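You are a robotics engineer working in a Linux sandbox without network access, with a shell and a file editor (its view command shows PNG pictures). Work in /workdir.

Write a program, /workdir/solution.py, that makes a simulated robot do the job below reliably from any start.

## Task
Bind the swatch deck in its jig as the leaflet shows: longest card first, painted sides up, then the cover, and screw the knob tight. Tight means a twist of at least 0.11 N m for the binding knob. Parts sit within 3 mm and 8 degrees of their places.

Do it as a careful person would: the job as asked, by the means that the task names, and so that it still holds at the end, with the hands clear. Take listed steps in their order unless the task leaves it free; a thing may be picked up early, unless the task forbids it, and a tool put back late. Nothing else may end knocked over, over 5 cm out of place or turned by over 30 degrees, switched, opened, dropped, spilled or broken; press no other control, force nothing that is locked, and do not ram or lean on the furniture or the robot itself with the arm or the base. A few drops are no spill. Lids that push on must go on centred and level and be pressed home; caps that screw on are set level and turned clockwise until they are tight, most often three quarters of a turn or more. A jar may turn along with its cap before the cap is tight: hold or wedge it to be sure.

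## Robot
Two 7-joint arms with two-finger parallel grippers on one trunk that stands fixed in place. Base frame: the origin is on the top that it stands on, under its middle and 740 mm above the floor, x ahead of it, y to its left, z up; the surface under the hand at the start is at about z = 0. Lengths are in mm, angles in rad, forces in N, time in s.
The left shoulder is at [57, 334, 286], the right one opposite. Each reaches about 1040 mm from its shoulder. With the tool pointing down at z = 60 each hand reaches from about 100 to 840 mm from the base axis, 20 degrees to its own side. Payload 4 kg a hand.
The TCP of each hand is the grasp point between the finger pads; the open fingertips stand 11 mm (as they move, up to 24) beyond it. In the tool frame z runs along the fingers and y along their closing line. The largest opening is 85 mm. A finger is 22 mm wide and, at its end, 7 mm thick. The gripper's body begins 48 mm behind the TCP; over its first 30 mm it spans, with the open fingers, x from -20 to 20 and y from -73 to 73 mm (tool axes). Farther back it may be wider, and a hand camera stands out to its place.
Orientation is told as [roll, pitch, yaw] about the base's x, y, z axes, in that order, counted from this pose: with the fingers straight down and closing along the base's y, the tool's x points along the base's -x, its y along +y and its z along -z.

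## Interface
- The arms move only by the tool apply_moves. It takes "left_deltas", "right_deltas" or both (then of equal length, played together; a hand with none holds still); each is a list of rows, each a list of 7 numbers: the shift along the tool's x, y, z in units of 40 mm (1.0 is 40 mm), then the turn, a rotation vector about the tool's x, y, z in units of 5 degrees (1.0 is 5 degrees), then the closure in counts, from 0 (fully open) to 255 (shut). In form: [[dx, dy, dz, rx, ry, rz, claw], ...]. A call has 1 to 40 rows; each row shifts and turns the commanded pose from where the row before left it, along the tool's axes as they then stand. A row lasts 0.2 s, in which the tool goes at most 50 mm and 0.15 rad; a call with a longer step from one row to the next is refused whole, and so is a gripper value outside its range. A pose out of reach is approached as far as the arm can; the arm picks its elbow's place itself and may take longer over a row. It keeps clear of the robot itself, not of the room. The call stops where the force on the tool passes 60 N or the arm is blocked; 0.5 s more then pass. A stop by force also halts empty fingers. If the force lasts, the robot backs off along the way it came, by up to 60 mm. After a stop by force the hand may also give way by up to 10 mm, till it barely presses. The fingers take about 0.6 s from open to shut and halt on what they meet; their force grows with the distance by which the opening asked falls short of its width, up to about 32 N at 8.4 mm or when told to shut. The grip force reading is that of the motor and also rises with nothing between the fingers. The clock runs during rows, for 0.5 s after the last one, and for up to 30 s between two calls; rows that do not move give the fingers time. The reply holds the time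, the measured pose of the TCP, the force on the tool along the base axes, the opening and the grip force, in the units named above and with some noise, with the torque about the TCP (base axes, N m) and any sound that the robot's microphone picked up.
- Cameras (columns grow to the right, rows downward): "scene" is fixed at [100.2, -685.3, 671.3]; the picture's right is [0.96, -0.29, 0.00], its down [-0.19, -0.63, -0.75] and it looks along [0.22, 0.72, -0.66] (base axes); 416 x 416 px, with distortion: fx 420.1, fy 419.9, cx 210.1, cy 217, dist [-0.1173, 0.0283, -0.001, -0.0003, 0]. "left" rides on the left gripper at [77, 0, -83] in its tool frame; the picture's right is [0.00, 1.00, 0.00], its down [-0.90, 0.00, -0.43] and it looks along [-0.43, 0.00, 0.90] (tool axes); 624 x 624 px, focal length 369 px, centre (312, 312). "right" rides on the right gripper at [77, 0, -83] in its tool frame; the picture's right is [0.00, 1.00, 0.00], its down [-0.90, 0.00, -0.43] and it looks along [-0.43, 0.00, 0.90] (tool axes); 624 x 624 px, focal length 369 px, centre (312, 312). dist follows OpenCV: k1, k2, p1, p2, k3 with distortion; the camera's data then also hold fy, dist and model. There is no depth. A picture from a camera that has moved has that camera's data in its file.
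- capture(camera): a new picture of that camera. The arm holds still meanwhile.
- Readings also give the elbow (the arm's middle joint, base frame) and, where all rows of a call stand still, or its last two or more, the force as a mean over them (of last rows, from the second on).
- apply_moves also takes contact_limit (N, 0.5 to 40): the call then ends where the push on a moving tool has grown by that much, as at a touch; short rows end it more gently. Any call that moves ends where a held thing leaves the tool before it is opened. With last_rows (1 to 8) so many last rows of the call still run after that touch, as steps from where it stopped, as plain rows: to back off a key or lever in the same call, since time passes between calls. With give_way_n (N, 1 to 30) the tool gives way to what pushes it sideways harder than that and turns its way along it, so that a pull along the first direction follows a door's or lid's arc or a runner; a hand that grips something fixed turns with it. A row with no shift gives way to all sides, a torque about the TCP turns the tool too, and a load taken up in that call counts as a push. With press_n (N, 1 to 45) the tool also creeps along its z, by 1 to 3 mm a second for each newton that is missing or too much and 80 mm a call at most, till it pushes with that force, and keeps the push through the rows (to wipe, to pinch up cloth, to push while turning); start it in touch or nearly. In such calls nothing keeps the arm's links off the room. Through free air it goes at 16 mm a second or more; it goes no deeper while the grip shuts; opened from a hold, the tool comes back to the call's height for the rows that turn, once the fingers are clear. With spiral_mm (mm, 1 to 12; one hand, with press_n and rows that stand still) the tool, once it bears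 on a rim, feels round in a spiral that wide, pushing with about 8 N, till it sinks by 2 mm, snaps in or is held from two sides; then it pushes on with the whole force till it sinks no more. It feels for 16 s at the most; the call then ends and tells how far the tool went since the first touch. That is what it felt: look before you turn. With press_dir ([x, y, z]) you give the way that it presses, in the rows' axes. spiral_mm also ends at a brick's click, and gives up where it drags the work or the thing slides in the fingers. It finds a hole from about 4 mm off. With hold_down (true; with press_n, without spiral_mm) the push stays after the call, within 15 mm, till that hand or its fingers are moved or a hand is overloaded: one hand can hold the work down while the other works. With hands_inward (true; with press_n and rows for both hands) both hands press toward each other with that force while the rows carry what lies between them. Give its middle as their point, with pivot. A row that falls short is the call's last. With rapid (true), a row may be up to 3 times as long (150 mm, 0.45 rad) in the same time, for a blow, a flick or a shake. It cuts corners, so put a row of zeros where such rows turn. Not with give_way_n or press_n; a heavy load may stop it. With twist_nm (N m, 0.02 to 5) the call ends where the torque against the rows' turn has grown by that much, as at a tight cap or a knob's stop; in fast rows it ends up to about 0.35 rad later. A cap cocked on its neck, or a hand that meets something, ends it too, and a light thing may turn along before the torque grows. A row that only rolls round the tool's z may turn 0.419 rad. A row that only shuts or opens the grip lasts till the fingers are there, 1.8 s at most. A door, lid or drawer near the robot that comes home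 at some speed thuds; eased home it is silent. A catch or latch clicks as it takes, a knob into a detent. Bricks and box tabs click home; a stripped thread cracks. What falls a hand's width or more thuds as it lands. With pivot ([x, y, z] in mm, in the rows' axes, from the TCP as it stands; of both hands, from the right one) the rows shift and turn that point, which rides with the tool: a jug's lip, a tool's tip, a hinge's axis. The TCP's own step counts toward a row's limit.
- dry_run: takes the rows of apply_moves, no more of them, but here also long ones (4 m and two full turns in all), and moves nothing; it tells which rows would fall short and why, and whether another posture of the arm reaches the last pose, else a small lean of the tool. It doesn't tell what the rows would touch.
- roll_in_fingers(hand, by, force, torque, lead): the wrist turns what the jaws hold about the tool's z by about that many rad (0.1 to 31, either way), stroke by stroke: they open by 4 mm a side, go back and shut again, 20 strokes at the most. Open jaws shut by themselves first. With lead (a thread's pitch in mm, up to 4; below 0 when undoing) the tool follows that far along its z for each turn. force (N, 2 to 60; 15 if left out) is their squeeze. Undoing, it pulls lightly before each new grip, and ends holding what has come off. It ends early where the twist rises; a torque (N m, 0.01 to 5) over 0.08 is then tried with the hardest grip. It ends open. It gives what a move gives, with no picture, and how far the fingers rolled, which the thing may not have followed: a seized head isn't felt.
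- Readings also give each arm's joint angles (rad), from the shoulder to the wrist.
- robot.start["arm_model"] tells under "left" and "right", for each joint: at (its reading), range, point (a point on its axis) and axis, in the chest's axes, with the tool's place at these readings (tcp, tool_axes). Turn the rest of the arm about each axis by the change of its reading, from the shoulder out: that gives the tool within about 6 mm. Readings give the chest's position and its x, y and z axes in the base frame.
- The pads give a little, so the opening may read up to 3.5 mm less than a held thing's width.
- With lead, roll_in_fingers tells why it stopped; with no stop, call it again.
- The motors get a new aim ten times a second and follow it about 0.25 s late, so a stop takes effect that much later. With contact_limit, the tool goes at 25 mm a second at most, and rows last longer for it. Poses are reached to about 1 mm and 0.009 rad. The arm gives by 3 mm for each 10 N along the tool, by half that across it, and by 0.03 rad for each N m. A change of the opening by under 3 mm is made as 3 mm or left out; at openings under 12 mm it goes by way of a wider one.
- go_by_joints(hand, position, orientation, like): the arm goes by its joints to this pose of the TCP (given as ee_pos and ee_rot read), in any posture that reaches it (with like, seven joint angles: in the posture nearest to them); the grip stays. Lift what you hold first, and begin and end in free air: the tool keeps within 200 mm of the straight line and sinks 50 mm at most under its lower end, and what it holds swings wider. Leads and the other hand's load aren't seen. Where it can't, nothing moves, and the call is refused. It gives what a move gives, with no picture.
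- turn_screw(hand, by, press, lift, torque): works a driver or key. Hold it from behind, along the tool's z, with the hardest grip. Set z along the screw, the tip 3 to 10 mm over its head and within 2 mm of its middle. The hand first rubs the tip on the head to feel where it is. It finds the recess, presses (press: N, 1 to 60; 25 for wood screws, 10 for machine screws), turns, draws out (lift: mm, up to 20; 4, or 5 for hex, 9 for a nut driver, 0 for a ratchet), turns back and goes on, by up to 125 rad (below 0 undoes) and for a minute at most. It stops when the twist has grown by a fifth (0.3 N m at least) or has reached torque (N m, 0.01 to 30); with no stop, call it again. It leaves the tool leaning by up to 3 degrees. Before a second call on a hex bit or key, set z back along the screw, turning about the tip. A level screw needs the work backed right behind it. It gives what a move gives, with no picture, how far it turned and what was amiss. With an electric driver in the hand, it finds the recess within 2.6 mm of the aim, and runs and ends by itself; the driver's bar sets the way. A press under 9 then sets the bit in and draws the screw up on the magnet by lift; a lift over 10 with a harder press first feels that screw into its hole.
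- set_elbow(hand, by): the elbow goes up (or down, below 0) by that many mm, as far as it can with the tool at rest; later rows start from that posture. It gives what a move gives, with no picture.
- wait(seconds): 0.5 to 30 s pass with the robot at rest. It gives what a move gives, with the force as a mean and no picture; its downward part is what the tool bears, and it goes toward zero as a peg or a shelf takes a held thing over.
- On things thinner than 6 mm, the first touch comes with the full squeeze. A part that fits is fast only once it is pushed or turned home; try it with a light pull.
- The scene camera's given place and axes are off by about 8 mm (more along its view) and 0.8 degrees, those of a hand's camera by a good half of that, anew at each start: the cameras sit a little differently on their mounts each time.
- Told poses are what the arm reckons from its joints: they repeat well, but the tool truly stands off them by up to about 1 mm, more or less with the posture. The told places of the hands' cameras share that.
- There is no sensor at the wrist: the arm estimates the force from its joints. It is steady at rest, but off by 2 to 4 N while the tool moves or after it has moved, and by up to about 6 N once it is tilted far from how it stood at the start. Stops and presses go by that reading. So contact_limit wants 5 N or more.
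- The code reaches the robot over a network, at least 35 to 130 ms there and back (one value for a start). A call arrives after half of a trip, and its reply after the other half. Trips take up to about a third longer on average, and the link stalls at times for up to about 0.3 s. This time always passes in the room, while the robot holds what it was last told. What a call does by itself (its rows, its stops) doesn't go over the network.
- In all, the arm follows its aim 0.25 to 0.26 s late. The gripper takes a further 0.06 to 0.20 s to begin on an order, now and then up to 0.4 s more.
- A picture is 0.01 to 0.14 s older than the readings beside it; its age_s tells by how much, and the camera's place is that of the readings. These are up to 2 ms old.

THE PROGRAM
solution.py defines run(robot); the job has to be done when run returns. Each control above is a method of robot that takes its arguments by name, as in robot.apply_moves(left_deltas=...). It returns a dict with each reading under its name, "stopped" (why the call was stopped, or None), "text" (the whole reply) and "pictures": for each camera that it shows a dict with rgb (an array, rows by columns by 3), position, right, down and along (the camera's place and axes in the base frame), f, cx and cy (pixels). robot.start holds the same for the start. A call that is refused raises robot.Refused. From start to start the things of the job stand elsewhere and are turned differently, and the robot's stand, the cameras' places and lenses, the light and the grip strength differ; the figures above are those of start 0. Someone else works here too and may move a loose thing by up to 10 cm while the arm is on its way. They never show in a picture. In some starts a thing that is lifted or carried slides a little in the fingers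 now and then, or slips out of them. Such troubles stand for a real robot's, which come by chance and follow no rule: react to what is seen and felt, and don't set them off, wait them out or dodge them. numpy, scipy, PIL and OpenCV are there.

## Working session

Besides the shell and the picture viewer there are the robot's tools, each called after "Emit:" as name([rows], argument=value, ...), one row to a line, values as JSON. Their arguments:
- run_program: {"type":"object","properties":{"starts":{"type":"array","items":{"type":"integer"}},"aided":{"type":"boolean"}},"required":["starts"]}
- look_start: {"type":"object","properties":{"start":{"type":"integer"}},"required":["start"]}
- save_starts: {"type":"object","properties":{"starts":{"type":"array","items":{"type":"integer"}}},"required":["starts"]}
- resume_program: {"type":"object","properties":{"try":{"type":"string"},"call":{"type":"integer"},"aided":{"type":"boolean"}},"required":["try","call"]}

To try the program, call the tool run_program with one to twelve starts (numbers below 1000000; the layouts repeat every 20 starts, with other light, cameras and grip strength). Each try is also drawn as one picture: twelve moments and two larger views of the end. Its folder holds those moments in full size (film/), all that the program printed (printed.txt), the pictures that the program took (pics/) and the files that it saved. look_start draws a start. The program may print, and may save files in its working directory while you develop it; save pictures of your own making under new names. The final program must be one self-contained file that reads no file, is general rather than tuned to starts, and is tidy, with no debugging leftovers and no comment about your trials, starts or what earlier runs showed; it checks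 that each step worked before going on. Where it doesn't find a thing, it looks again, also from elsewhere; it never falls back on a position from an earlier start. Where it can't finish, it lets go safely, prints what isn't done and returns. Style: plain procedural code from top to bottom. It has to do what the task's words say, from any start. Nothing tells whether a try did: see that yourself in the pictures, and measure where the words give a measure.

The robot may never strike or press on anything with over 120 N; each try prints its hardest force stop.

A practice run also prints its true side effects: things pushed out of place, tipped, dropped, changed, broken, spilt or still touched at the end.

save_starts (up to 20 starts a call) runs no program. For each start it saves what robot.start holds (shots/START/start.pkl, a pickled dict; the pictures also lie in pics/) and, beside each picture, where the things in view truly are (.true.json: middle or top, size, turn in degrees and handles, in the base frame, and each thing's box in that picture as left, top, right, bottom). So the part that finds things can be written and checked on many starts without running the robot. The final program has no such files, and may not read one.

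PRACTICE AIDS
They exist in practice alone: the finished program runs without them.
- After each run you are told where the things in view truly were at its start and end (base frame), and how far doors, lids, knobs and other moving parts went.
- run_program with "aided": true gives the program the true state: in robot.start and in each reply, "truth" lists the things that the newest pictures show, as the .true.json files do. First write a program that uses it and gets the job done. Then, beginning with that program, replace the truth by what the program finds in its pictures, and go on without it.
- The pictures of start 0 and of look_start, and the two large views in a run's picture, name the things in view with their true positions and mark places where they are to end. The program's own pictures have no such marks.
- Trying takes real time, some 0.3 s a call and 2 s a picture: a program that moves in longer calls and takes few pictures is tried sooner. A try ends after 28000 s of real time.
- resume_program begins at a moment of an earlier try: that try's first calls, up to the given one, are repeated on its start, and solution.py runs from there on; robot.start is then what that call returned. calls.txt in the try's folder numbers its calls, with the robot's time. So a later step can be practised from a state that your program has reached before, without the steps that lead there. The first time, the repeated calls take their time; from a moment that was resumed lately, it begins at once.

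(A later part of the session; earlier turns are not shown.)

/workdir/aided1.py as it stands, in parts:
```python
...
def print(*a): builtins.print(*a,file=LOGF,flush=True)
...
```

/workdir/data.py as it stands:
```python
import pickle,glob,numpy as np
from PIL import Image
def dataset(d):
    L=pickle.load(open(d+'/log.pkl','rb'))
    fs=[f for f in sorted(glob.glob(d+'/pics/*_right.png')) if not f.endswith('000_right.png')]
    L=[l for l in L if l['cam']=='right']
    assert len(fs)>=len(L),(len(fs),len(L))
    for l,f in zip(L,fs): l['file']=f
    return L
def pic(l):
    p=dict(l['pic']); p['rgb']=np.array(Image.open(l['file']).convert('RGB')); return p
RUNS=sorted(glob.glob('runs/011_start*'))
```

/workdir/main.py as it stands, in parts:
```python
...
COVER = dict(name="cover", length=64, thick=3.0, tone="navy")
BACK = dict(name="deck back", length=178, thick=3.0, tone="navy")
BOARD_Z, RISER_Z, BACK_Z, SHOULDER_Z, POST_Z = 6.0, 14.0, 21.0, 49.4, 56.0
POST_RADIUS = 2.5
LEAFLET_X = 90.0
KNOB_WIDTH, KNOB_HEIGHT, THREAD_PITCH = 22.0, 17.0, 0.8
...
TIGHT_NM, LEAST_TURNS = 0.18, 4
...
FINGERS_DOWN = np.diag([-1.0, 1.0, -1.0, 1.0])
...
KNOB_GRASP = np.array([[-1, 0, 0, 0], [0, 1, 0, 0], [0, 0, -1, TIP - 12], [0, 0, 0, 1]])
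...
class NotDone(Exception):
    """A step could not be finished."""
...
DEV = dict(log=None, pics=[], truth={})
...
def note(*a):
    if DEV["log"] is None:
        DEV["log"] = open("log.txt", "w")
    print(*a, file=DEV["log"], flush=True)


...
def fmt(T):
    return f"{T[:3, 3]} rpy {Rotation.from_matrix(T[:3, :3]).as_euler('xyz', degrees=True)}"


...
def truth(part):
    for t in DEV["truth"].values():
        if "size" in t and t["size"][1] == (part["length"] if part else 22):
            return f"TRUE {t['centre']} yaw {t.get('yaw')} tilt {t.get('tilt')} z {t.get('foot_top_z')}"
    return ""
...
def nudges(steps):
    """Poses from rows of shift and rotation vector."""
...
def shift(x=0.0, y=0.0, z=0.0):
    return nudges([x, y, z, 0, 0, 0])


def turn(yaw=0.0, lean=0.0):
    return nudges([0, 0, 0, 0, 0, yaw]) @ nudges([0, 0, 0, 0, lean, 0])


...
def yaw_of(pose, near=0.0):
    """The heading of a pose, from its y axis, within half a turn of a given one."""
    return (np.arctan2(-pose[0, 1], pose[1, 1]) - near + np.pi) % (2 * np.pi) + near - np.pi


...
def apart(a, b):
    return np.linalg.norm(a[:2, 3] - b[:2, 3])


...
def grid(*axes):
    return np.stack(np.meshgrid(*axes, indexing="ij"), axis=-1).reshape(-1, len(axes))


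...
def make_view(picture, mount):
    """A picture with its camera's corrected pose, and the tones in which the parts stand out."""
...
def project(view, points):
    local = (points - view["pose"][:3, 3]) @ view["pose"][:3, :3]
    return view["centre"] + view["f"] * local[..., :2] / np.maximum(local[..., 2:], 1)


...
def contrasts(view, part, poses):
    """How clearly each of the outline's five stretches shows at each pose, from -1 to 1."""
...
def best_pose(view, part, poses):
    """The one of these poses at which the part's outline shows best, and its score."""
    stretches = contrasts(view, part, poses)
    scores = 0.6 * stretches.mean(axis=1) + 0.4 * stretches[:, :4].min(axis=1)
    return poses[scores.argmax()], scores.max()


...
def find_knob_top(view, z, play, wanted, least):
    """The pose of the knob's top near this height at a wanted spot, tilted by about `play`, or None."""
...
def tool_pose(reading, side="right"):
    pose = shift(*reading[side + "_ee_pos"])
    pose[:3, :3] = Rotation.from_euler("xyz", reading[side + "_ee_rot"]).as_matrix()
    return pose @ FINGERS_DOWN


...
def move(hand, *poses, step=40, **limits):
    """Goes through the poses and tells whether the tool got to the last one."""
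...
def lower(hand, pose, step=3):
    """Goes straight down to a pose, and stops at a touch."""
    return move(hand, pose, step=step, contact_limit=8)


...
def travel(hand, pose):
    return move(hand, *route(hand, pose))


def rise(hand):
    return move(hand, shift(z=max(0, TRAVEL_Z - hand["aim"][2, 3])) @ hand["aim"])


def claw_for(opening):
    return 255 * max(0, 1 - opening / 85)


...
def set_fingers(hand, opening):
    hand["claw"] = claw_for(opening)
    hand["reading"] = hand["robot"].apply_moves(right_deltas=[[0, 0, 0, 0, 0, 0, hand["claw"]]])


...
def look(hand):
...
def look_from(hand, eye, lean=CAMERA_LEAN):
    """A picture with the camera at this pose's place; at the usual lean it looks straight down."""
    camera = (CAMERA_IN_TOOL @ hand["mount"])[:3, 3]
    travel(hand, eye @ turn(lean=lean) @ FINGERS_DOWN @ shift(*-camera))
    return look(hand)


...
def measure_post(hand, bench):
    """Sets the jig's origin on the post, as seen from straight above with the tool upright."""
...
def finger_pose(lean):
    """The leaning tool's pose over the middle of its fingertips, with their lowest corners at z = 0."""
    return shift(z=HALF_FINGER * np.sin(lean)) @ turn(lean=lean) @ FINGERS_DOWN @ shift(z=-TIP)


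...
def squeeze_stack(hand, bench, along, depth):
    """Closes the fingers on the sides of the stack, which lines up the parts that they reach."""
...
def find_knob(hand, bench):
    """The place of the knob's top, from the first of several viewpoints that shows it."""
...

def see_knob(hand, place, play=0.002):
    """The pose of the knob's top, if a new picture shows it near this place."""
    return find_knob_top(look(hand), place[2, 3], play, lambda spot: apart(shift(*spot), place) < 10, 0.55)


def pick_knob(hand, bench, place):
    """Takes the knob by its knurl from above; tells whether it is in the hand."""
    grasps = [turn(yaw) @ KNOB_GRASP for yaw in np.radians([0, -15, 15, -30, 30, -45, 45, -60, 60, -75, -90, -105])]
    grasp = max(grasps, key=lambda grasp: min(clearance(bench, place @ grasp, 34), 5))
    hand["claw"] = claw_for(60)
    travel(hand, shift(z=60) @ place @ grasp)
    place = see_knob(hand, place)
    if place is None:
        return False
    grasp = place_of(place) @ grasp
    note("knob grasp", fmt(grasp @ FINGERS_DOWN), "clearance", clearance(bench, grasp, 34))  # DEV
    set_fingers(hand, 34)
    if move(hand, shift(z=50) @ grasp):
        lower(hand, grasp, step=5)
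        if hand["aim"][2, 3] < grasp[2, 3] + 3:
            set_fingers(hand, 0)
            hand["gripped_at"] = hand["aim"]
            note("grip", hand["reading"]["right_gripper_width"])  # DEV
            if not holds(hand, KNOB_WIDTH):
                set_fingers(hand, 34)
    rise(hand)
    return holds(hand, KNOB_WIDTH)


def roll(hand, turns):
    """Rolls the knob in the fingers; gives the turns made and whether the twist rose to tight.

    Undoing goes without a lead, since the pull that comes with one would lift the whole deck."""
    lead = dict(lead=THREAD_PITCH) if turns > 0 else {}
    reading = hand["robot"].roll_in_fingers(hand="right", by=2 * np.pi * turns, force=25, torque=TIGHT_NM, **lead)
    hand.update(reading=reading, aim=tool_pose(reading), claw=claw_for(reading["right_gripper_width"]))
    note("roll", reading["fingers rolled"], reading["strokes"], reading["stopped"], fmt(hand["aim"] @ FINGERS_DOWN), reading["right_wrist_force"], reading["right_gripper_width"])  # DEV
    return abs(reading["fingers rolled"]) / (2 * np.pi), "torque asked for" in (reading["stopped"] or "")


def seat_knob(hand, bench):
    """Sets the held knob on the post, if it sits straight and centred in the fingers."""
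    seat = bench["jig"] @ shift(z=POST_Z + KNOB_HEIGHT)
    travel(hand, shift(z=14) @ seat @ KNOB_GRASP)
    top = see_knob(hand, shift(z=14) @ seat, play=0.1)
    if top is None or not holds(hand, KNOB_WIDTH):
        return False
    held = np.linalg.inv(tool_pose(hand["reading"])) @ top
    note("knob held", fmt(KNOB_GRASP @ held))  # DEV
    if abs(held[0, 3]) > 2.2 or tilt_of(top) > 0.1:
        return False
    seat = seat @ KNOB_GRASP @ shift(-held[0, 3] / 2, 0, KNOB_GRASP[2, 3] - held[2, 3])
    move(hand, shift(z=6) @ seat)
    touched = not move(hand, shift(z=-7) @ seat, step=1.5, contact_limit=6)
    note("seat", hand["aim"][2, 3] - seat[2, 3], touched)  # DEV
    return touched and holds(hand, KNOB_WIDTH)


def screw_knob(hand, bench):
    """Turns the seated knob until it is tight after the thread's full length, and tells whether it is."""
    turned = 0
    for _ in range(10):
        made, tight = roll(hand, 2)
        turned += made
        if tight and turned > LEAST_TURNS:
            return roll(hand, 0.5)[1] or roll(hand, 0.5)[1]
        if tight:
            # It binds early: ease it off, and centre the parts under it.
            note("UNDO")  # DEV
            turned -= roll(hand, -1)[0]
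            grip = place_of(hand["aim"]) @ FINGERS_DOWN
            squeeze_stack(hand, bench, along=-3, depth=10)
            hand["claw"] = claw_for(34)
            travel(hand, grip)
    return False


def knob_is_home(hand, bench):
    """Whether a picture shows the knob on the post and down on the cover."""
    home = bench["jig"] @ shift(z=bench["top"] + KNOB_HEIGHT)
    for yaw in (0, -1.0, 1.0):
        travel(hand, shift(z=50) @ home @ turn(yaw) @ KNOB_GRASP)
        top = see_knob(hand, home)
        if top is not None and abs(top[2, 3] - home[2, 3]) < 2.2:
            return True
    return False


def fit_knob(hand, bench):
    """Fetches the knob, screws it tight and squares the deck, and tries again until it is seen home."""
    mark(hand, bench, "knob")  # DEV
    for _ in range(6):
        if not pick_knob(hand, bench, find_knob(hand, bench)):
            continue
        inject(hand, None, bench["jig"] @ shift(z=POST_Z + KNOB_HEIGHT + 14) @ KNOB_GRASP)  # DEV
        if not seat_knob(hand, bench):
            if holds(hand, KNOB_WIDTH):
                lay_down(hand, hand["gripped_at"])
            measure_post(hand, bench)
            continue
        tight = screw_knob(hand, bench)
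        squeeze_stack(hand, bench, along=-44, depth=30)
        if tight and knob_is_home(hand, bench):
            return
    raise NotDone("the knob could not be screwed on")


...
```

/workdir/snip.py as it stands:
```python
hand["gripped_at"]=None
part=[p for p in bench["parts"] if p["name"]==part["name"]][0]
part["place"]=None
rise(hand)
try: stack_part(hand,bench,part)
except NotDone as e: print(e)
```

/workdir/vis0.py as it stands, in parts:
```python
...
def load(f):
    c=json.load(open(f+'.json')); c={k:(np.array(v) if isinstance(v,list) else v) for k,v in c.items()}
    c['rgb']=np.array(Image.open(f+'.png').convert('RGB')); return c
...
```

View /workdir/m.png

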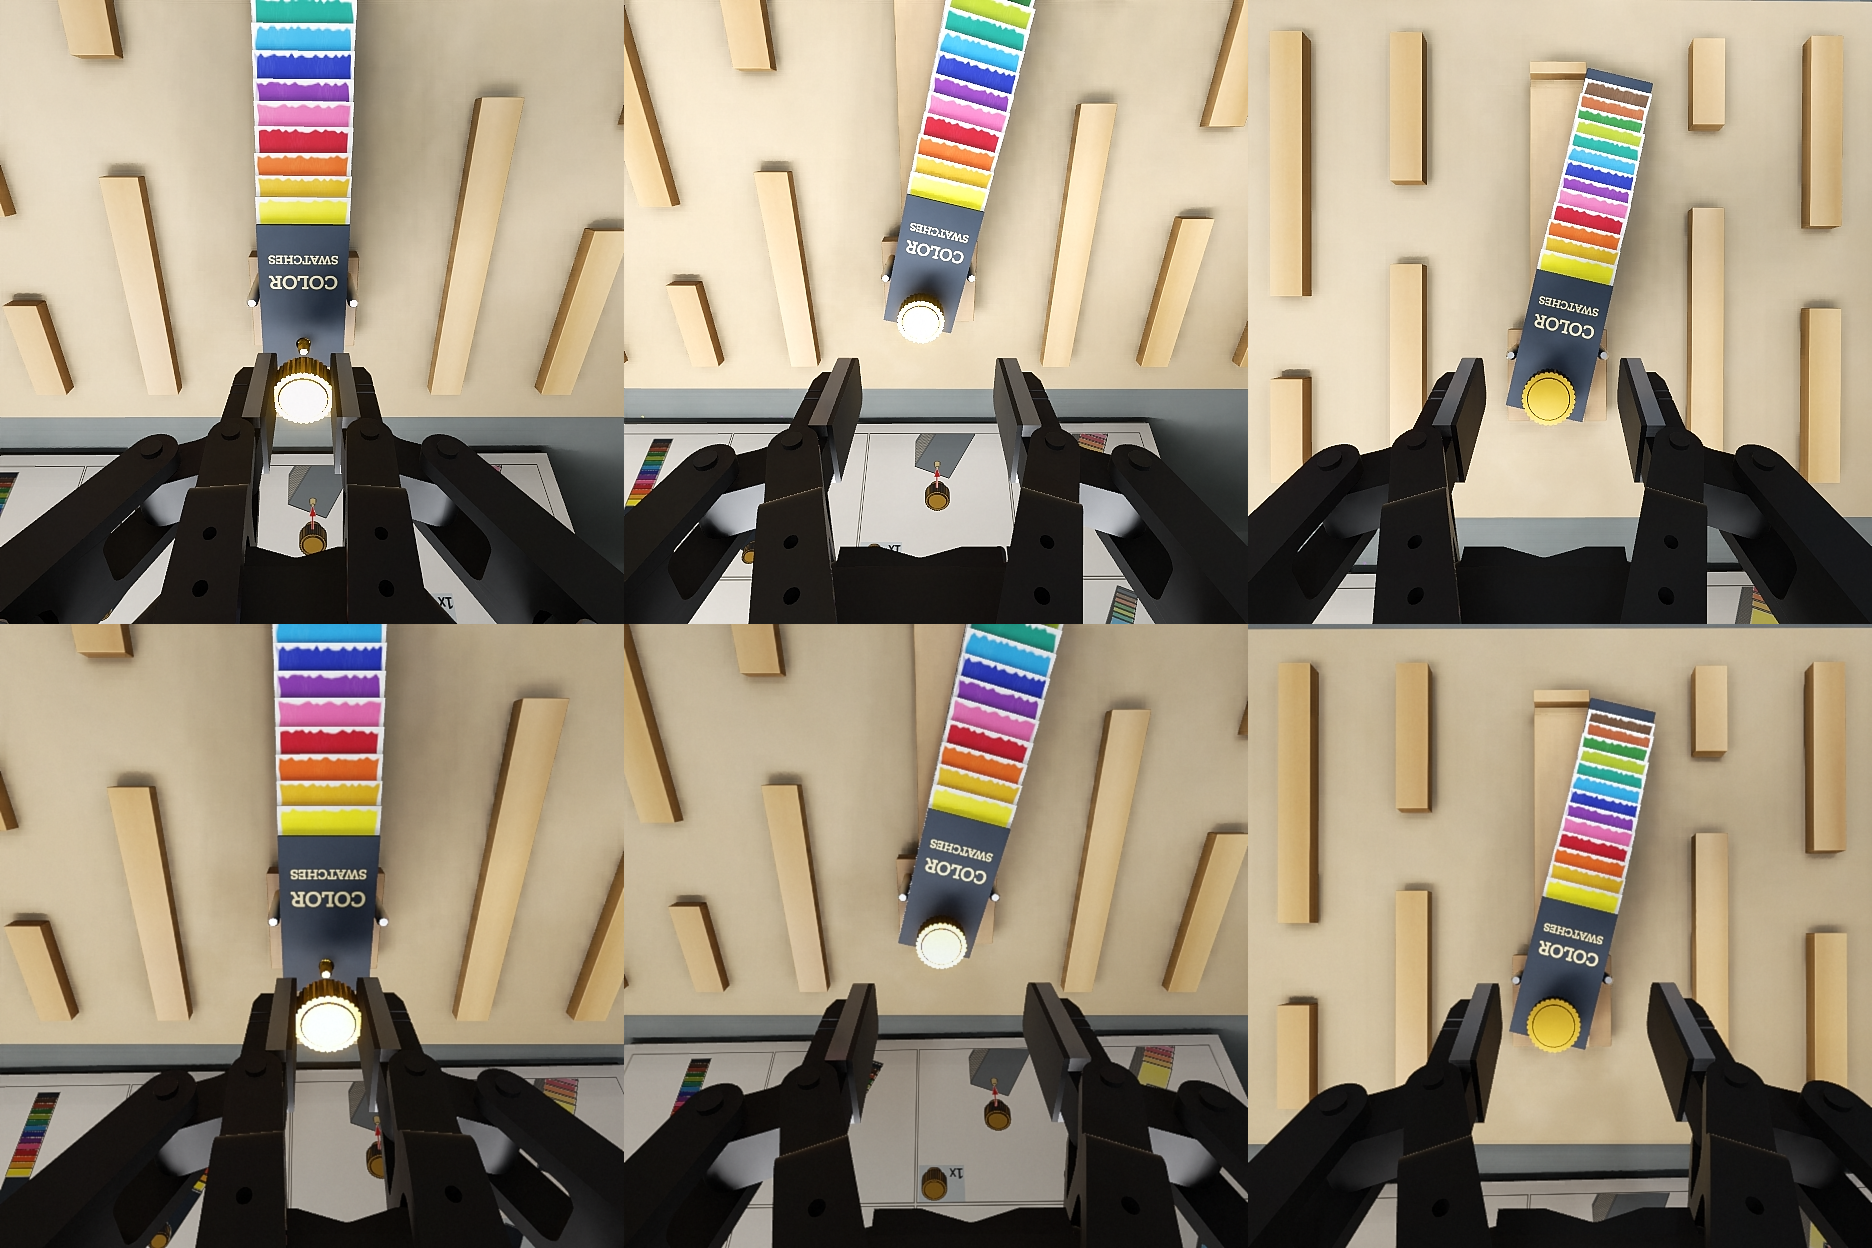

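```bash
cd /workdir && cat > rolls.py <<'E'
import sys,glob,re,numpy as np
f=lambda s:[float(x) for x in re.findall(r'-?\d+\.\d*',s)]
for r in sorted(sum((glob.glob('runs/%s_start*'%a) for a in sys.argv[1:]),[])):
    post=None;out=[]
    for l in open(r+'/log.txt'):
        if l.startswith('post'): post=np.array(f(l)[:2])
        elif l.startswith('knob held'): out.append('held z%.1f'%f(l)[2])
        elif l.startswith('seat'): out.append('seat%.1f'%f(l)[0])
        elif l.startswith('grip'): g=f(l)
        elif l.startswith('roll'):
            v=f(l); out.append('%.1f(%.1f %.1f %.1f y%.0f)'%(v[0],*(v[1:3]-post),v[3],v[6]))
        elif l.startswith('squeeze -44') and out: out.append('sq %.1f'%f(l)[0])
    if out: print(r[5:].replace('start',''),' '.join(out))
E
python3 rolls.py 041 047 056
```

```text
041_52 held z-0.0 seat-2.0 12.6(-1.2 -1.3 81.3 y179) 12.6(-1.0 -1.6 80.4 y-1) 8.3(-1.2 -1.5 80.2 y106) 0.0(-1.2 -2.0 80.0 y98) sq 36.1
041_53 held z-0.2 seat-2.1 12.6(-0.5 -0.5 80.2 y180) 12.6(-1.5 -2.0 79.4 y179) 8.0(-0.7 -2.4 79.2 y112) 0.0(-0.9 -2.1 79.3 y102) sq 36.5
041_54 held z-0.2 seat-0.8 12.6(-0.5 -1.8 83.2 y180) 12.6(-0.3 -2.6 81.9 y180) 8.1(-0.3 -2.1 81.6 y105) 0.0(-0.2 -2.6 81.4 y96) sq 35.9
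041_55 held z-0.6 seat-1.4 12.6(0.1 -0.3 82.3 y180) 12.6(1.0 -0.7 81.3 y179) 8.1(0.5 -0.6 81.4 y111) 0.0(0.7 -1.7 81.3 y104) sq 36.0
041_56 held z-1.8 seat-1.6 12.6(0.2 -1.5 83.0 y-180) 12.6(-1.1 -2.3 82.2 y-0) 8.4(-0.7 -2.0 82.3 y101) 0.0(-0.6 -2.6 82.2 y91) sq 36.4
041_57 held z0.2 seat-1.5 12.6(-0.8 -1.1 80.8 y179) 12.6(-0.9 -1.0 80.3 y179) 7.8(-0.6 -0.9 79.4 y87) 0.0(-1.3 -1.6 79.1 y75) sq 36.3
041_58 held z0.4 seat-1.9 12.6(-0.3 -0.9 82.0 y-180) 12.6(0.6 -0.8 80.7 y0) 7.9(-0.6 -0.6 79.4 y116) 0.0(-0.7 -0.9 79.4 y104) sq 36.0
041_59 held z-0.7 seat-0.9 12.6(-0.6 -0.0 82.0 y-180) 12.6(-1.1 -0.7 80.4 y180) 8.1(-1.2 -0.1 79.4 y104) 0.0(-1.1 0.3 79.5 y93) sq 36.4
041_60 held z-1.5 seat-1.4 12.6(-0.7 -1.0 83.6 y180) 12.6(0.3 -1.0 82.8 y-180) 8.0(0.4 -0.7 82.3 y111) 0.2(0.1 -0.1 81.9 y99) sq 36.0
041_61 held z-0.1 seat-1.4 12.6(-2.3 -0.7 83.1 y180) 12.6(-1.3 -1.8 82.1 y179) 8.0(-2.0 -1.3 81.3 y112) 0.0(-1.7 -0.8 81.5 y104) sq 36.0
041_62 held z-0.7 seat-0.7 12.6(-1.1 -0.6 82.5 y-180) 12.6(-1.1 -1.6 81.9 y-180) 8.1(-1.6 -1.7 83.0 y102) 0.0(-1.4 -1.8 82.9 y94) sq 36.5
041_63 held z-0.5 seat-1.5 12.6(-1.5 -1.1 81.1 y180) 12.6(-1.2 -1.8 79.4 y-0) 8.3(-0.5 -1.5 78.3 y102) 0.0(-0.8 -2.2 78.3 y91) sq 36.0
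047_64 held z-1.5 seat-1.1 12.6(0.2 0.2 83.1 y-179) 12.6(0.0 0.1 83.1 y-180) 8.2(0.5 -0.8 81.3 y116) 0.0(0.6 -0.4 81.3 y110) sq 36.4
047_65 held z-0.6 seat-1.4 12.6(-1.2 -0.0 81.6 y180) 12.6(-0.5 -0.2 81.7 y180) 8.1(-0.6 0.1 81.0 y95) 0.0(-0.5 -0.2 80.8 y85) sq 36.0
047_66 held z-1.8 seat-1.7 12.6(1.2 -1.7 83.4 y180) 12.6(1.6 -1.5 83.8 y-0) 7.9(1.4 -2.2 84.9 y113) 0.0(1.5 -2.7 84.9 y105) sq 35.9
047_67 held z0.1 seat-1.5 12.6(1.1 -0.5 81.1 y-180) 12.6(0.5 -1.2 80.4 y180) 8.0(-0.2 -0.3 80.4 y114) 0.0(0.1 -0.8 80.5 y107) sq 36.4
047_68 held z-1.1 seat-1.3 12.6(-0.9 0.0 83.4 y179) 12.6(-1.0 0.2 82.7 y179) 8.1(-0.6 -0.1 82.2 y115) 0.0(-0.6 -0.6 82.2 y105) sq 36.0
047_69 held z-0.2 seat-1.2 12.6(-0.7 0.7 81.7 y180) 12.6(-0.7 -0.8 81.8 y180) 8.1(-0.4 -0.6 81.2 y109) 0.0(-0.2 -1.2 81.0 y97) sq 36.0
047_70 held z0.7 seat-1.4 12.6(-0.4 -1.7 81.1 y180) 12.6(-0.1 -3.6 79.4 y179) 8.1(0.3 -3.6 78.4 y101) 0.0(-0.0 -3.6 78.1 y88) sq 36.0
047_71 held z-0.6 seat-1.1 12.6(-1.0 0.2 82.2 y180) 12.6(-0.9 0.6 81.7 y0) 8.4(-0.5 0.6 80.5 y98) 0.0(-0.4 0.3 80.3 y90) sq 35.9
047_72 held z-0.9 seat-1.9 12.6(-1.1 -1.2 81.2 y-180) 12.6(-0.0 -1.4 80.1 y1) 8.3(0.3 -1.4 79.3 y107) 0.0(0.3 -1.4 79.2 y100) sq 36.4
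047_74 held z-0.9 seat-1.7 12.6(0.6 -0.7 81.9 y180) 12.6(-0.4 -0.9 81.2 y179) 8.3(-0.4 -0.5 81.3 y96) 0.0(-0.4 -1.1 81.1 y87) sq 36.0
056_76 held z0.1 seat-1.6 12.6(-0.6 0.5 81.5 y180) 12.6(0.2 -0.0 80.1 y-1) 8.3(-0.8 0.5 80.1 y105) 0.0(-0.6 -0.0 80.1 y95) sq 36.4
056_77 held z0.0 seat-1.8 12.6(1.0 -1.2 81.7 y180) 12.6(0.9 -1.8 81.2 y180) 8.6(-3.8 -4.5 82.0 y105) 0.0(-3.5 -5.0 81.9 y96)
056_78 held z-0.8 seat-0.7 12.6(0.4 -2.3 83.2 y180) 12.6(0.4 -2.7 81.9 y179) 8.1(0.8 -3.1 81.0 y112) 0.0(0.8 -3.2 81.0 y102) sq 36.4
056_79 held z-1.5 seat-0.7 12.6(1.0 -1.6 83.4 y-180) 12.6(0.1 -1.7 81.4 y0) 8.3(-0.1 -2.5 80.0 y107) 0.0(0.1 -2.4 79.9 y98) sq 36.1
056_80 held z0.1 seat-0.7 12.6(-1.2 -1.5 82.9 y179) 12.6(-1.1 -2.3 81.9 y179) 8.0(-0.3 -2.9 81.6 y112) 0.0(-0.3 -3.2 81.6 y100) sq 36.0
056_81 held z0.7 seat-1.8 12.6(-0.1 0.4 80.3 y180) 12.6(-0.9 0.7 78.6 y180) 8.0(-0.3 -0.0 77.9 y118) 0.0(-0.0 -0.2 77.8 y109) sq 36.4
056_82 held z-0.5 seat-1.6 12.6(0.5 -1.3 81.2 y180) 12.6(0.5 -1.5 80.6 y180) 8.0(0.6 -1.9 79.8 y115) 0.2(0.6 -1.9 79.7 y100) sq 36.5
056_83 held z-0.7 seat-1.7 12.6(-0.1 -0.6 81.9 y179) 12.6(-0.4 0.1 79.9 y-1) 8.3(-0.2 0.6 78.9 y102) 0.0(-0.4 0.3 78.8 y92) sq 35.8
056_84 held z0.2 seat-1.0 12.6(-1.1 0.6 81.4 y180) 12.6(-0.8 0.4 79.4 y179) 8.2(-0.9 0.8 77.8 y105) 0.0(-1.3 0.9 77.7 y93) sq 36.0
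056_85 held z0.2 seat-1.0 12.6(-0.8 -0.5 81.0 y180) 12.6(-1.2 -0.7 79.3 y179) 8.1(-1.3 -0.2 77.7 y97) 0.0(-1.7 -0.5 77.4 y84) sq 35.8
056_86 held z-0.6 seat-1.5 12.6(-0.4 -2.3 82.2 y-180) 12.6(-0.1 -2.5 82.1 y-0) 7.9(-0.1 -2.8 81.9 y112) 0.0(0.2 -2.9 81.8 y107) sq 36.1
056_87 held z0.3 seat-1.1 12.6(-0.3 -0.3 81.6 y-180) 12.6(0.8 -0.8 80.9 y180) 8.0(-2.2 -1.5 81.4 y104) 0.0(-2.7 -1.9 81.6 y97)
```

```bash
cd /workdir && cat > t17.py <<'E'
import sys,pickle,numpy as np,cv2
import main as M
from data import dataset,pic
ims=[]
for run,ks in (('056_start77',(4,5,67,68)),('056_start87',(4,5,70,71))):
    L=dataset('runs/'+run)
    mount,bench,_=pickle.loads(pickle.load(open('runs/%s/states.pkl'%run,'rb'))['knob'])
    for k in ks:
        p=pic(L[k]); v=M.make_view(p,mount)
        c=M.project(v,(bench['jig']@M.shift(-4,0,25))[:3,3]).astype(int)
        a=np.pad(p['rgb'],((100,100),(100,100),(0,0)))[c[1]+100-80:c[1]+100+80,c[0]+100-80:c[0]+100+80]
        ims.append(cv2.resize(a,None,fx=2.5,fy=2.5,interpolation=cv2.INTER_CUBIC))
cv2.imwrite('m.png',np.vstack([np.hstack(ims[:4]),np.hstack(ims[4:])])[...,::-1])
E
python3 t17.py
```

```text
(no output)
```

View /workdir/m.png

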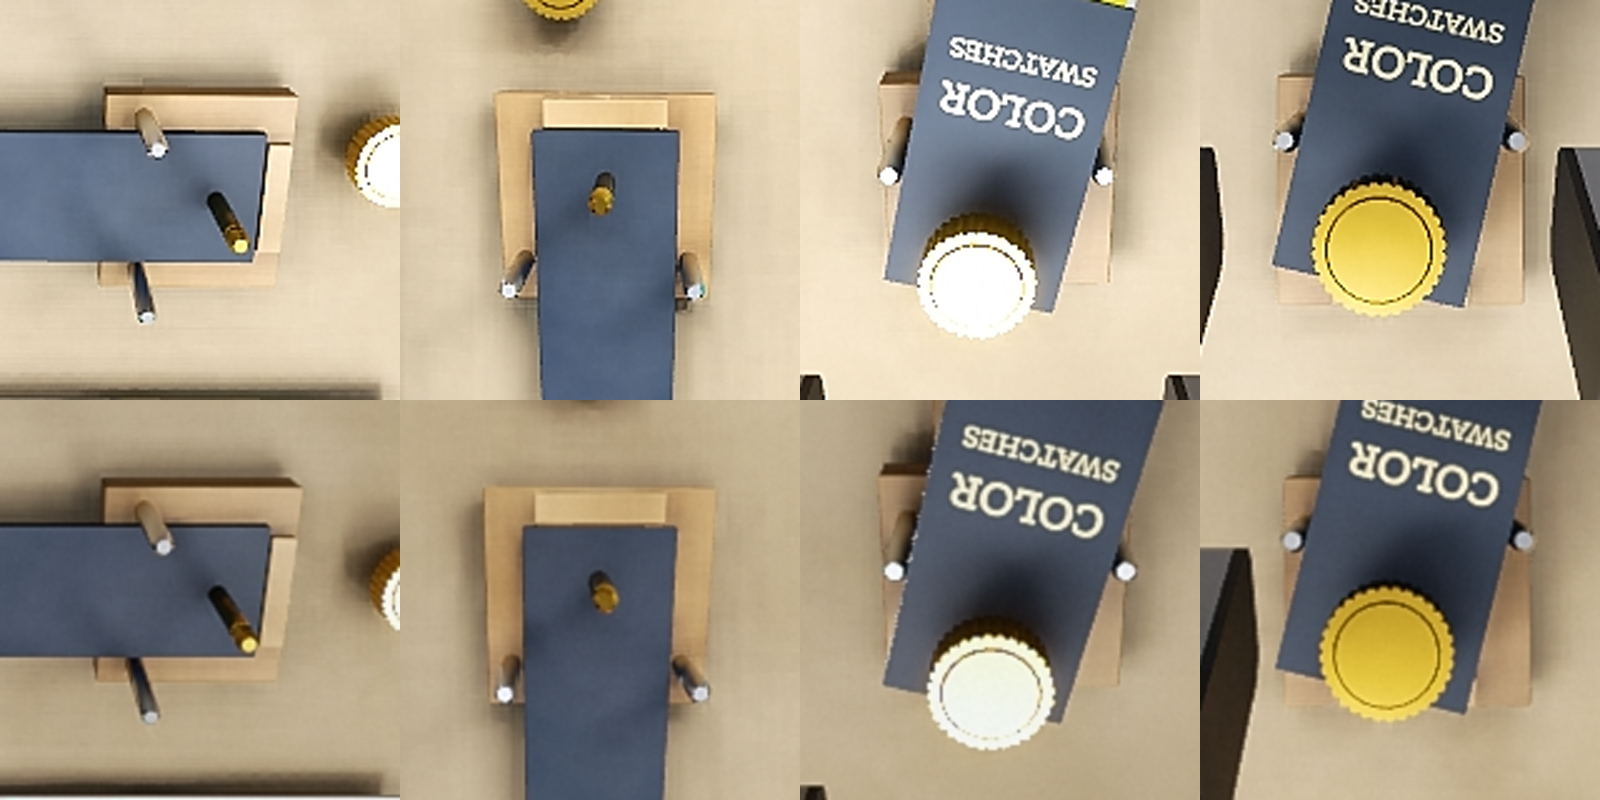

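```bash
cd /workdir; cat > snip.tmpl <<'E'
hand["gripped_at"]=None
measure_post(hand,bench)
pick_knob(hand, bench, find_knob(hand, bench)); seat_knob(hand,bench)
turned=0
for _ in range(4):
    made,tight=roll(hand,2); turned+=made
    if tight: roll(hand,.5); break
    top=bench["jig"]@shift(z=POST_Z+KNOB_HEIGHT-1.6-THREAD_PITCH*turned)
    move(hand,top@turn(lean=LEAN)@turn(yaw_of(hand["aim"]@FINGERS_DOWN))@KNOB_GRASP)
    note("regrip",fmt(tool_pose(hand["reading"])@FINGERS_DOWN))
rise(hand)
look_from(hand, bench["jig"] @ shift(-40, 0, 220))
print(open("log.txt").read().split("seat")[1])
E
sed 's/LEAN/0.035/' snip.tmpl > snip.py; python3 mktest.py 056_start76 knob snip.py; python3 mktest.py 056_start77 knob snip.py;  python3 mktest.py 056_start87 knob snip.py
```

```text
call ['359']
call ['362']
call ['377']
```

```bash
cd /workdir && python3 - <<'E'
s=open('main.py').read()
def rep(a,b,n=1):
    global s
    assert s.count(a)==n,(a,s.count(a))
    s=s.replace(a,b)
def between(a,b,new):
    global s
    i=s.index(a); j=s.index(b,i)
    s=s[:i]+new+s[j:]
between('def see_knob(','def pick_knob(','''def see_knob(view, place, play=0.002):
    """The pose of the knob's top, if the picture shows it near this place."""
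    return find_knob_top(view, place[2, 3], play, lambda spot: apart(shift(*spot), place) < 10, 0.55)


''')
rep('place = see_knob(hand, place)','place = see_knob(look(hand), place)')
rep('top = see_knob(hand, shift(z=14) @ seat, play=0.1)','top = see_knob(look(hand), shift(z=14) @ seat, play=0.1)')
between('def knob_is_home(','def fit_knob(','''def see_deck(hand, bench):
    """The deck's own frame, like the jig's, if a picture shows the knob down on the cover. Else None."""
    cover = bench["jig"] @ shift(z=bench["top"])
    home = cover @ shift(z=KNOB_HEIGHT)
    near = np.linspace(-2, 2, 5)
    play = nudges(grid(near, near, [0], [0], [0], np.radians(np.arange(-18, 18.1, 0.5))))
    hand["claw"] = claw_for(50)
    for yaw in (0, -1.0, 1.0):
        travel(hand, shift(z=50) @ home @ turn(yaw) @ KNOB_GRASP)
        view = look(hand)
        top = see_knob(view, home)
        if top is not None and abs(top[2, 3] - home[2, 3]) < 2.2:
            pose, score = best_pose(view, COVER, shift(*(top - home)[:2, 3]) @ cover @ play)
            note("deck", fmt(np.linalg.inv(cover) @ pose), "score %.2f" % score, "knob", (top - home)[:3, 3], truth(BACK))  # DEV
            if score > 0.45:
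                return shift(z=-bench["top"]) @ pose
    return None


def reseat_deck(hand, bench, deck):
    """Lifts a deck that has swung over the jig's tail stop, and slides it in again up to the head stop."""
    note("RESEAT")  # DEV
    grasp = shift(DECK_MIDDLE, 0, BACK_Z - 1.5) @ finger_pose(0)
    hand["claw"] = claw_for(48)
    if travel(hand, shift(z=40) @ deck @ grasp) and lower(hand, deck @ grasp, step=5):
        set_fingers(hand, 0)
        if move(hand, shift(z=6) @ deck @ grasp, bench["jig"] @ shift(-2, 0, 6) @ grasp, step=3):
            lower(hand, bench["jig"] @ shift(-2) @ grasp)
            move(hand, bench["jig"] @ shift(1.5) @ grasp, step=1.5, contact_limit=6)
        set_fingers(hand, 50)
    rise(hand)


def square_deck(hand, bench):
    """Leaves the bound deck straight in its jig; tells whether a picture shows it so, with the knob home."""
    for _ in range(4):
        deck = see_deck(hand, bench)
        if deck is None:
            return False
        if abs(yaw_of(np.linalg.inv(bench["jig"]) @ deck)) < 0.08:
            squeeze_stack(hand, bench, along=DECK_MIDDLE, depth=30)
            return True
        reseat_deck(hand, bench, deck)
    raise NotDone("the bound deck lies askew in its jig")


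''')
rep('''        tight = screw_knob(hand, bench)
        squeeze_stack(hand, bench, along=-44, depth=30)
        if tight and knob_is_home(hand, bench):
            return
''','''        if screw_knob(hand, bench) and square_deck(hand, bench):
            return
''')
rep('squeeze_stack(hand, bench, along=-44, depth=30)','squeeze_stack(hand, bench, along=DECK_MIDDLE, depth=30)')
rep('LEAFLET_X = 90.0','DECK_MIDDLE, LEAFLET_X = -44.0, 90.0')
open('main.py','w').write(s)
E
cat > snip.py <<'E'
hand["gripped_at"]=None
measure_post(hand,bench)
pick_knob(hand, bench, find_knob(hand, bench)); seat_knob(hand,bench)
roll(hand,2); roll(hand,2)
top=bench["jig"]@shift(z=bench["top"]+KNOB_HEIGHT+1)
for k,lean in enumerate((0.035,-0.035,0.035,-0.035,0.035,-0.035)):
    hand["claw"]=claw_for(34)
    if k: travel(hand,top@KNOB_GRASP); roll(hand,-0.5-0.13*k)
    move(hand,top@turn(lean=lean)@turn(yaw_of(hand["aim"]@FINGERS_DOWN))@KNOB_GRASP)
    note("LEAN",lean)
    roll(hand,2); roll(hand,.5)
    rise(hand)
    note("square",square_deck(hand,bench))
look_from(hand, bench["jig"] @ shift(-40, 0, 220))
E
python3 mktest.py 056_start87 knob snip.py
```

```text
call ['377']
```

Emit:
resume_program(try="056_start87", call=377, aided=true)

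```text
start 87: the program ran to its end; ended at 914 s after 124 calls; force stops 0; side effects: none; picture: runs/057_start87/film.png
truly, at the start (base frame, mm): umber swatch card middle [404.0, 77.0, 15.0], turned -90.0 degrees; sienna swatch card middle [304.0, -157.0, 15.0], turned -90.0 degrees; sap swatch card middle [412.0, -289.0, 15.0], turned -90.0 degrees; leaf swatch card middle [416.0, 209.0, 15.0], turned -90.0 degrees; viridian swatch card middle [420.0, -91.0, 15.0], turned -90.0 degrees; cerulean swatch card middle [424.0, -223.0, 15.0], turned -90.0 degrees; ultramarine swatch card middle [284.0, 143.0, 15.0], turned -90.0 degrees; violet swatch card middle [432.0, 143.0, 15.0], turned -90.0 degrees; rose swatch card middle [276.0, -223.0, 15.0], turned -90.0 degrees; alizarin swatch card middle [272.0, -91.0, 15.0], turned -90.0 degrees; burnt orange swatch card middle [268.0, 209.0, 15.0], turned -90.0 degrees; gold swatch card middle [264.0, -289.0, 15.0], turned -90.0 degrees; lemon swatch card middle [452.0, -157.0, 15.0], turned -90.0 degrees; deck cover middle [257.0, 77.0, 16.0], turned -90.0 degrees; binding knob middle [479.0, -7.0, 15.0], turned 90.0 degrees; swatch leaflet middle [623.0, -23.0, 133.0], turned -89.0 degrees
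truly, at the end (base frame, mm): umber swatch card middle [353.0, -8.0, 23.0], turned -90.0 degrees; sienna swatch card middle [357.0, -7.0, 25.0], turned -90.0 degrees; sap swatch card middle [361.0, -8.0, 27.0], turned -90.0 degrees; leaf swatch card middle [365.0, -8.0, 29.0], turned -90.0 degrees; viridian swatch card middle [369.0, -8.0, 31.0], turned -90.0 degrees; cerulean swatch card middle [373.0, -8.0, 33.0], turned -90.0 degrees; ultramarine swatch card middle [377.0, -8.0, 35.0], turned -90.0 degrees; violet swatch card middle [381.0, -8.0, 37.0], turned -90.0 degrees; rose swatch card middle [384.0, -8.0, 39.0], turned -90.0 degrees; alizarin swatch card middle [389.0, -8.0, 41.0], turned -90.0 degrees; burnt orange swatch card middle [393.0, -8.0, 43.0], turned -90.0 degrees; gold swatch card middle [397.0, -8.0, 45.0], turned -90.0 degrees; lemon swatch card middle [401.0, -8.0, 47.0], turned -90.0 degrees; deck cover middle [405.0, -7.0, 49.0], turned -90.0 degrees; binding knob middle [425.0, -7.0, 59.0], turned -54.0 degrees; deck back middle [348.0, -8.0, 37.0], turned -89.0 degrees
```

```bash
cd /workdir && grep -vE '^  pic|^disc' runs/057_start87/log.txt | sed 's/the twist at the wrist rose to the torque asked for/TIGHT/; s/stopped in row.*/STOP/' | cut -c1-190
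```

```text
post [425.17  -6.98  55.  ] r 2.78 share 1.00 eye [425.55  -8.29 155.59]
knob grasp [478.84  -6.26  34.73] rpy [0. 0. 0.] clearance 7.603431958313969
grip 22.0
knob held [ 0.   -0.46 -0.57] rpy [-0.35  0.14 -0.17]
   MOVE [425.17  -6.98  77.57] rpy [0.   0.   0.21] err [ 0.07 -0.02 -5.83] [-2.    1.    0.75] [0.4, 1.2, 4.4] STOP
seat -1.170962637769108 True
roll 12.566 5 None [425.4  -7.1  81.7] rpy [   0.23   -0.29 -179.91] [-1.0, 0.5, 0.1] 32.5
roll 12.566 6 None [425.6  -6.3  81. ] rpy [   0.52   -1.09 -179.91] [-0.3, 0.1, 1.6] 32.5
LEAN 0.035
roll 8.412 5 TIGHT [423.5  -8.3  79.4] rpy [ 1.78 -0.92 99.29] [-1.0, 0.4, 1.4] 32.5
roll 0.157 2 TIGHT [423.   -8.6  78.7] rpy [ 1.83 -0.69 84.8 ] [-0.8, 1.8, 2.1] 32.9
deck [-2.99 -3.34  0.  ] rpy [  0.   0. -13.] score 0.45 knob [-2.98 -2.35  0.73] TRUE [346.0, 5.0, 39.0] yaw -101.0 tilt 1 z [18.0, 60.0]
RESEAT
deck [-0.23  0.69  0.  ] rpy [0. 0. 1.] score 0.45 knob [-0.24  0.69  1.02] TRUE [348.0, -8.0, 37.0] yaw -89.0 tilt 0 z [18.0, 56.0]
deck [0.59 0.08 0.  ] rpy [0.  0.  0.5] score 0.43 knob [0.59 1.09 0.81] TRUE [348.0, -8.0, 37.0] yaw -89.0 tilt 0 z [18.0, 56.0]
deck [-0.03 -1.7   0.  ] rpy [ 0.   0.  -1.5] score 0.46 knob [-0.04  0.3   0.63] TRUE [348.0, -8.0, 37.0] yaw -89.0 tilt 0 z [18.0, 56.0]
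squeeze -44.0 36.0 18.0 [-1.6, 2.7, 3.4]
square True
roll -3.962 3 None [425.8  -4.9  79.3] rpy [ 0.11 -0.11 51.39] [-1.0, 1.5, 1.8] 31.8
LEAN -0.035
roll 3.456 3 TIGHT [424.2  -7.6  80. ] rpy [   1.66    0.29 -112.3 ] [-0.5, 1.2, 2.0] 31.8
roll 0.035 2 TIGHT [424.   -8.1  80.2] rpy [   1.32    0.34 -123.24] [-0.5, 0.8, 1.9] 31.8
deck [0.08 0.06 0.  ] rpy [ 0.   0.  -1.5] score 0.48 knob [0.08 0.06 0.88] TRUE [348.0, -7.0, 37.0] yaw -90.0 tilt 0 z [18.0, 56.0]
squeeze -44.0 36.4 17.8 [-2.3, 2.9, 4.8]
square True
roll -0.157 2 TIGHT [424.8  -6.1  79. ] rpy [-0.23  0.   10.31] [0.3, 0.5, 2.7] 31.8
LEAN 0.035
roll 0.035 2 TIGHT [425.2  -6.8  79.1] rpy [ 0.29  2.12 -0.63] [-0.6, 0.1, 0.8] 31.8
roll 0.035 2 TIGHT [425.1  -6.6  79.4] rpy [  0.4    2.12 -10.77] [-0.3, 0.2, 2.1] 31.8
deck [-0.62  0.22  0.  ] rpy [ 0.   0.  -0.5] score 0.46 knob [-0.62  0.22  0.8 ] TRUE [348.0, -8.0, 37.0] yaw -90.0 tilt 0 z [18.0, 56.0]
squeeze -44.0 36.0 19.1 [-1.5, -0.1, 4.6]
square True
roll -0.035 2 TIGHT [424.6  -5.9  79.4] rpy [0.23 0.   9.91] [0.9, 1.4, 3.1] 31.8
LEAN -0.035
roll 0.035 2 TIGHT [424.2  -7.   79.2] rpy [ 0.23 -1.83 -1.6 ] [0.2, 1.3, 3.3] 31.8
roll 0.035 2 TIGHT [424.6  -6.5  79.1] rpy [  0.52  -2.01 -11.  ] [-1.2, 0.0, 0.6] 31.8
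deck [-0.57  0.1   0.  ] rpy [ 0.  0. -1.] score 0.47 knob [-0.57  0.1   0.87] TRUE [348.0, -8.0, 37.0] yaw -90.0 tilt 0 z [18.0, 56.0]
squeeze -44.0 36.4 18.2 [0.5, 1.2, 3.6]
square True
roll -0.035 2 TIGHT [425.3  -6.3  78.4] rpy [ 0.17  0.   11.06] [0.2, 1.2, 3.3] 32.5
LEAN 0.035
roll 0.035 2 TIGHT [425.1  -7.7  79.2] rpy [ 0.4   2.01 -0.63] [-1.0, 1.0, 1.8] 32.9
roll 0.035 2 TIGHT [425.7  -7.   79.1] rpy [ 0.29  2.12 -9.4 ] [-0.4, 1.0, 2.5] 31.8
deck [-0.25 -0.19  0.  ] rpy [ 0.   0.  -1.5] score 0.45 knob [-0.25 -0.19  0.93] TRUE [348.0, -7.0, 37.0] yaw -90.0 tilt 0 z [18.0, 56.0]
squeeze -44.0 36.4 18.1 [0.6, 1.7, 1.8]
square True
roll -0.14 2 TIGHT [425.1  -6.5  79.2] rpy [ 0.17  0.11 11.12] [-1.2, 1.1, 2.0] 31.8
LEAN -0.035
roll 0.052 2 TIGHT [425.1  -7.3  79.5] rpy [ 0.11 -2.01 -1.2 ] [0.0, 1.2, 1.3] 31.8
roll 0.035 2 TIGHT [425.1  -7.5  79.3] rpy [  0.52  -1.89 -10.6 ] [0.6, 0.7, 2.6] 31.8
deck [ 0.69 -0.45  0.  ] rpy [ 0.   0.  -1.5] score 0.46 knob [-0.31 -0.46  1.03] TRUE [348.0, -7.0, 37.0] yaw -90.0 tilt 0 z [18.0, 56.0]
squeeze -44.0 36.4 18.0 [0.5, 0.0, 3.6]
square True
```

```bash
cd /workdir; python3 - <<'E'
s=open('main.py').read()
def rep(a,b,n=1):
    global s
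    assert s.count(a)==n,(a,s.count(a))
    s=s.replace(a,b)
def between(a,b,new):
    global s
    i=s.index(a); j=s.index(b,i)
    s=s[:i]+new+s[j:]
between('def screw_knob(','def see_deck(','''def screw_knob(hand, bench):
    """Turns the seated knob until it is tight after the thread's full length, and tells whether it is.

    Between turns the hand is centred anew, with a slight lean that keeps the deck's tail down behind its stop."""
    axis = bench["jig"] @ shift(z=bench["top"] + KNOB_HEIGHT + 1) @ turn(lean=-0.03)
    turned = 0
    for _ in range(10):
        made, tight = roll(hand, 2)
        turned += made
        if not tight:
            move(hand, axis @ turn(yaw_of(np.linalg.inv(axis) @ hand["aim"])) @ KNOB_GRASP)
        elif turned > LEAST_TURNS:
            return roll(hand, 0.5)[1] or roll(hand, 0.5)[1]
        else:
            # It binds early: ease it off, and centre the parts under it.
            note("UNDO")  # DEV
            turned -= roll(hand, -1)[0]
            squeeze_stack(hand, bench, along=-3, depth=10)
            hand["claw"] = claw_for(34)
            travel(hand, axis @ KNOB_GRASP)
    return False


''')
rep('''    lead = dict(lead=THREAD_PITCH) if turns > 0 else {}
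    reading = hand["robot"].roll_in_fingers(hand="right", by=2 * np.pi * turns, force=25, torque=TIGHT_NM, **lead)
''','''    limits = dict(torque=TIGHT_NM, lead=THREAD_PITCH) if turns > 0 else dict(torque=2 * TIGHT_NM)
    reading = hand["robot"].roll_in_fingers(hand="right", by=2 * np.pi * turns, force=25, **limits)
''')
rep('''            pose, score = best_pose(view, COVER, shift(*(top - home)[:2, 3]) @ cover @ play)
            note("deck", fmt(np.linalg.inv(cover) @ pose), "score %.2f" % score, "knob", (top - home)[:3, 3], truth(BACK))  # DEV
            if score > 0.45:
                return shift(z=-bench["top"]) @ pose
''','''            poses = shift(*(top - home)[:2, 3]) @ cover @ play
            sides_and_tail = contrasts(view, COVER, poses)[:, [0, 1, 3]].mean(axis=1)
            note("deck", fmt(np.linalg.inv(cover) @ poses[sides_and_tail.argmax()]), "score %.2f" % sides_and_tail.max(), "knob", (top - home)[:3, 3], truth(BACK))  # DEV
            if sides_and_tail.max() > 0.6:
                return shift(z=-bench["top"]) @ poses[sides_and_tail.argmax()]
''')
rep('@ deck)) < 0.08:','@ deck)) < 0.06:')
open('main.py','w').write(s)
E
cat > t18.py <<'E'
import pickle,glob,numpy as np,cv2,re
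import main as M
from data import dataset,pic
M.note=lambda *a:None
f=lambda s:[float(x) for x in re.findall(r'-?\d+\.\d*',s)]
out=[]
for r in sorted(glob.glob('runs/04[17]_start*')+glob.glob('runs/056_start*')):
    st=pickle.load(open(r+'/states.pkl','rb'))
    if 'knob' not in st: continue
    mount,bench,_=pickle.loads(st['knob']); L=dataset(r); view=M.make_view(pic(L[-2]),mount)
    cover=bench["jig"]@M.shift(z=bench["top"]); home=cover@M.shift(z=17)
    near = np.linspace(-2, 2, 5)
    play = M.nudges(M.grid(near, near, [0], [0], [0], np.radians(np.arange(-18, 18.1, 0.5))))
    top=M.see_knob(view,home)
    poses=M.shift(*(top-home)[:2,3])@cover@play
    s=M.contrasts(view,M.COVER,poses)[:,[0,1,3]].mean(1); p=np.linalg.inv(cover)@poses[s.argmax()]
    out.append('%s %.2f x%.1f y%.1f yaw%.1f kz%.1f'%(r[-2:],s.max(),p[0,3],p[1,3],np.degrees(M.yaw_of(p)),(top-home)[2,3]))
for i in range(0,len(out),3): print(' | '.join(out[i:i+3]))
E
python3 t18.py
```

```text
52 0.94 x-1.9 y-0.5 yaw-2.0 kz0.1 | 53 0.96 x-2.1 y-0.5 yaw0.0 kz0.4 | 54 0.96 x-0.9 y-0.6 yaw0.0 kz1.2
55 0.95 x-0.1 y0.1 yaw0.5 kz1.0 | 56 0.95 x-1.2 y0.7 yaw3.5 kz0.5 | 57 0.95 x-0.2 y-0.2 yaw-1.5 kz0.5
58 0.98 x-1.5 y0.2 yaw2.0 kz0.4 | 59 0.97 x0.3 y0.1 yaw1.5 kz0.9 | 60 0.85 x-1.0 y0.8 yaw-2.0 kz0.3
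61 0.97 x-1.5 y-1.5 yaw-3.0 kz0.6 | 62 0.98 x-1.9 y-0.9 yaw-1.0 kz0.9 | 63 0.97 x-0.6 y-0.1 yaw1.5 kz0.4
64 0.85 x-0.7 y-0.1 yaw-0.5 kz0.9 | 65 0.96 x-1.5 y-0.1 yaw0.0 kz0.6 | 66 0.96 x-0.5 y0.9 yaw1.0 kz1.0
67 0.98 x-1.5 y0.7 yaw0.5 kz0.4 | 68 0.96 x-0.2 y0.0 yaw-1.0 kz0.9 | 69 0.96 x-0.4 y-0.1 yaw0.0 kz0.6
70 0.96 x-2.2 y-0.5 yaw-1.0 kz0.3 | 71 0.94 x0.4 y0.5 yaw1.0 kz1.1 | 72 0.94 x-2.0 y-0.1 yaw0.0 kz0.2
74 0.96 x1.1 y0.7 yaw0.5 kz0.3 | 76 0.97 x-2.0 y0.3 yaw0.5 kz1.0 | 77 0.96 x-4.3 y-4.1 yaw-13.0 kz0.7
78 0.97 x0.2 y0.1 yaw-1.0 kz2.2 | 79 0.96 x-0.2 y0.2 yaw0.0 kz1.3 | 80 0.98 x-1.4 y0.6 yaw0.5 kz0.9
81 0.95 x-0.2 y-0.1 yaw-0.5 kz0.4 | 82 0.96 x-1.7 y1.1 yaw2.0 kz1.0 | 83 0.94 x-0.7 y-0.2 yaw0.0 kz0.2
84 0.83 x-0.9 y0.2 yaw0.0 kz0.8 | 85 0.97 x-1.0 y-0.5 yaw-0.5 kz0.3 | 86 0.96 x-0.2 y0.5 yaw0.5 kz0.7
87 0.97 x-4.4 y-3.0 yaw-13.0 kz1.0
```

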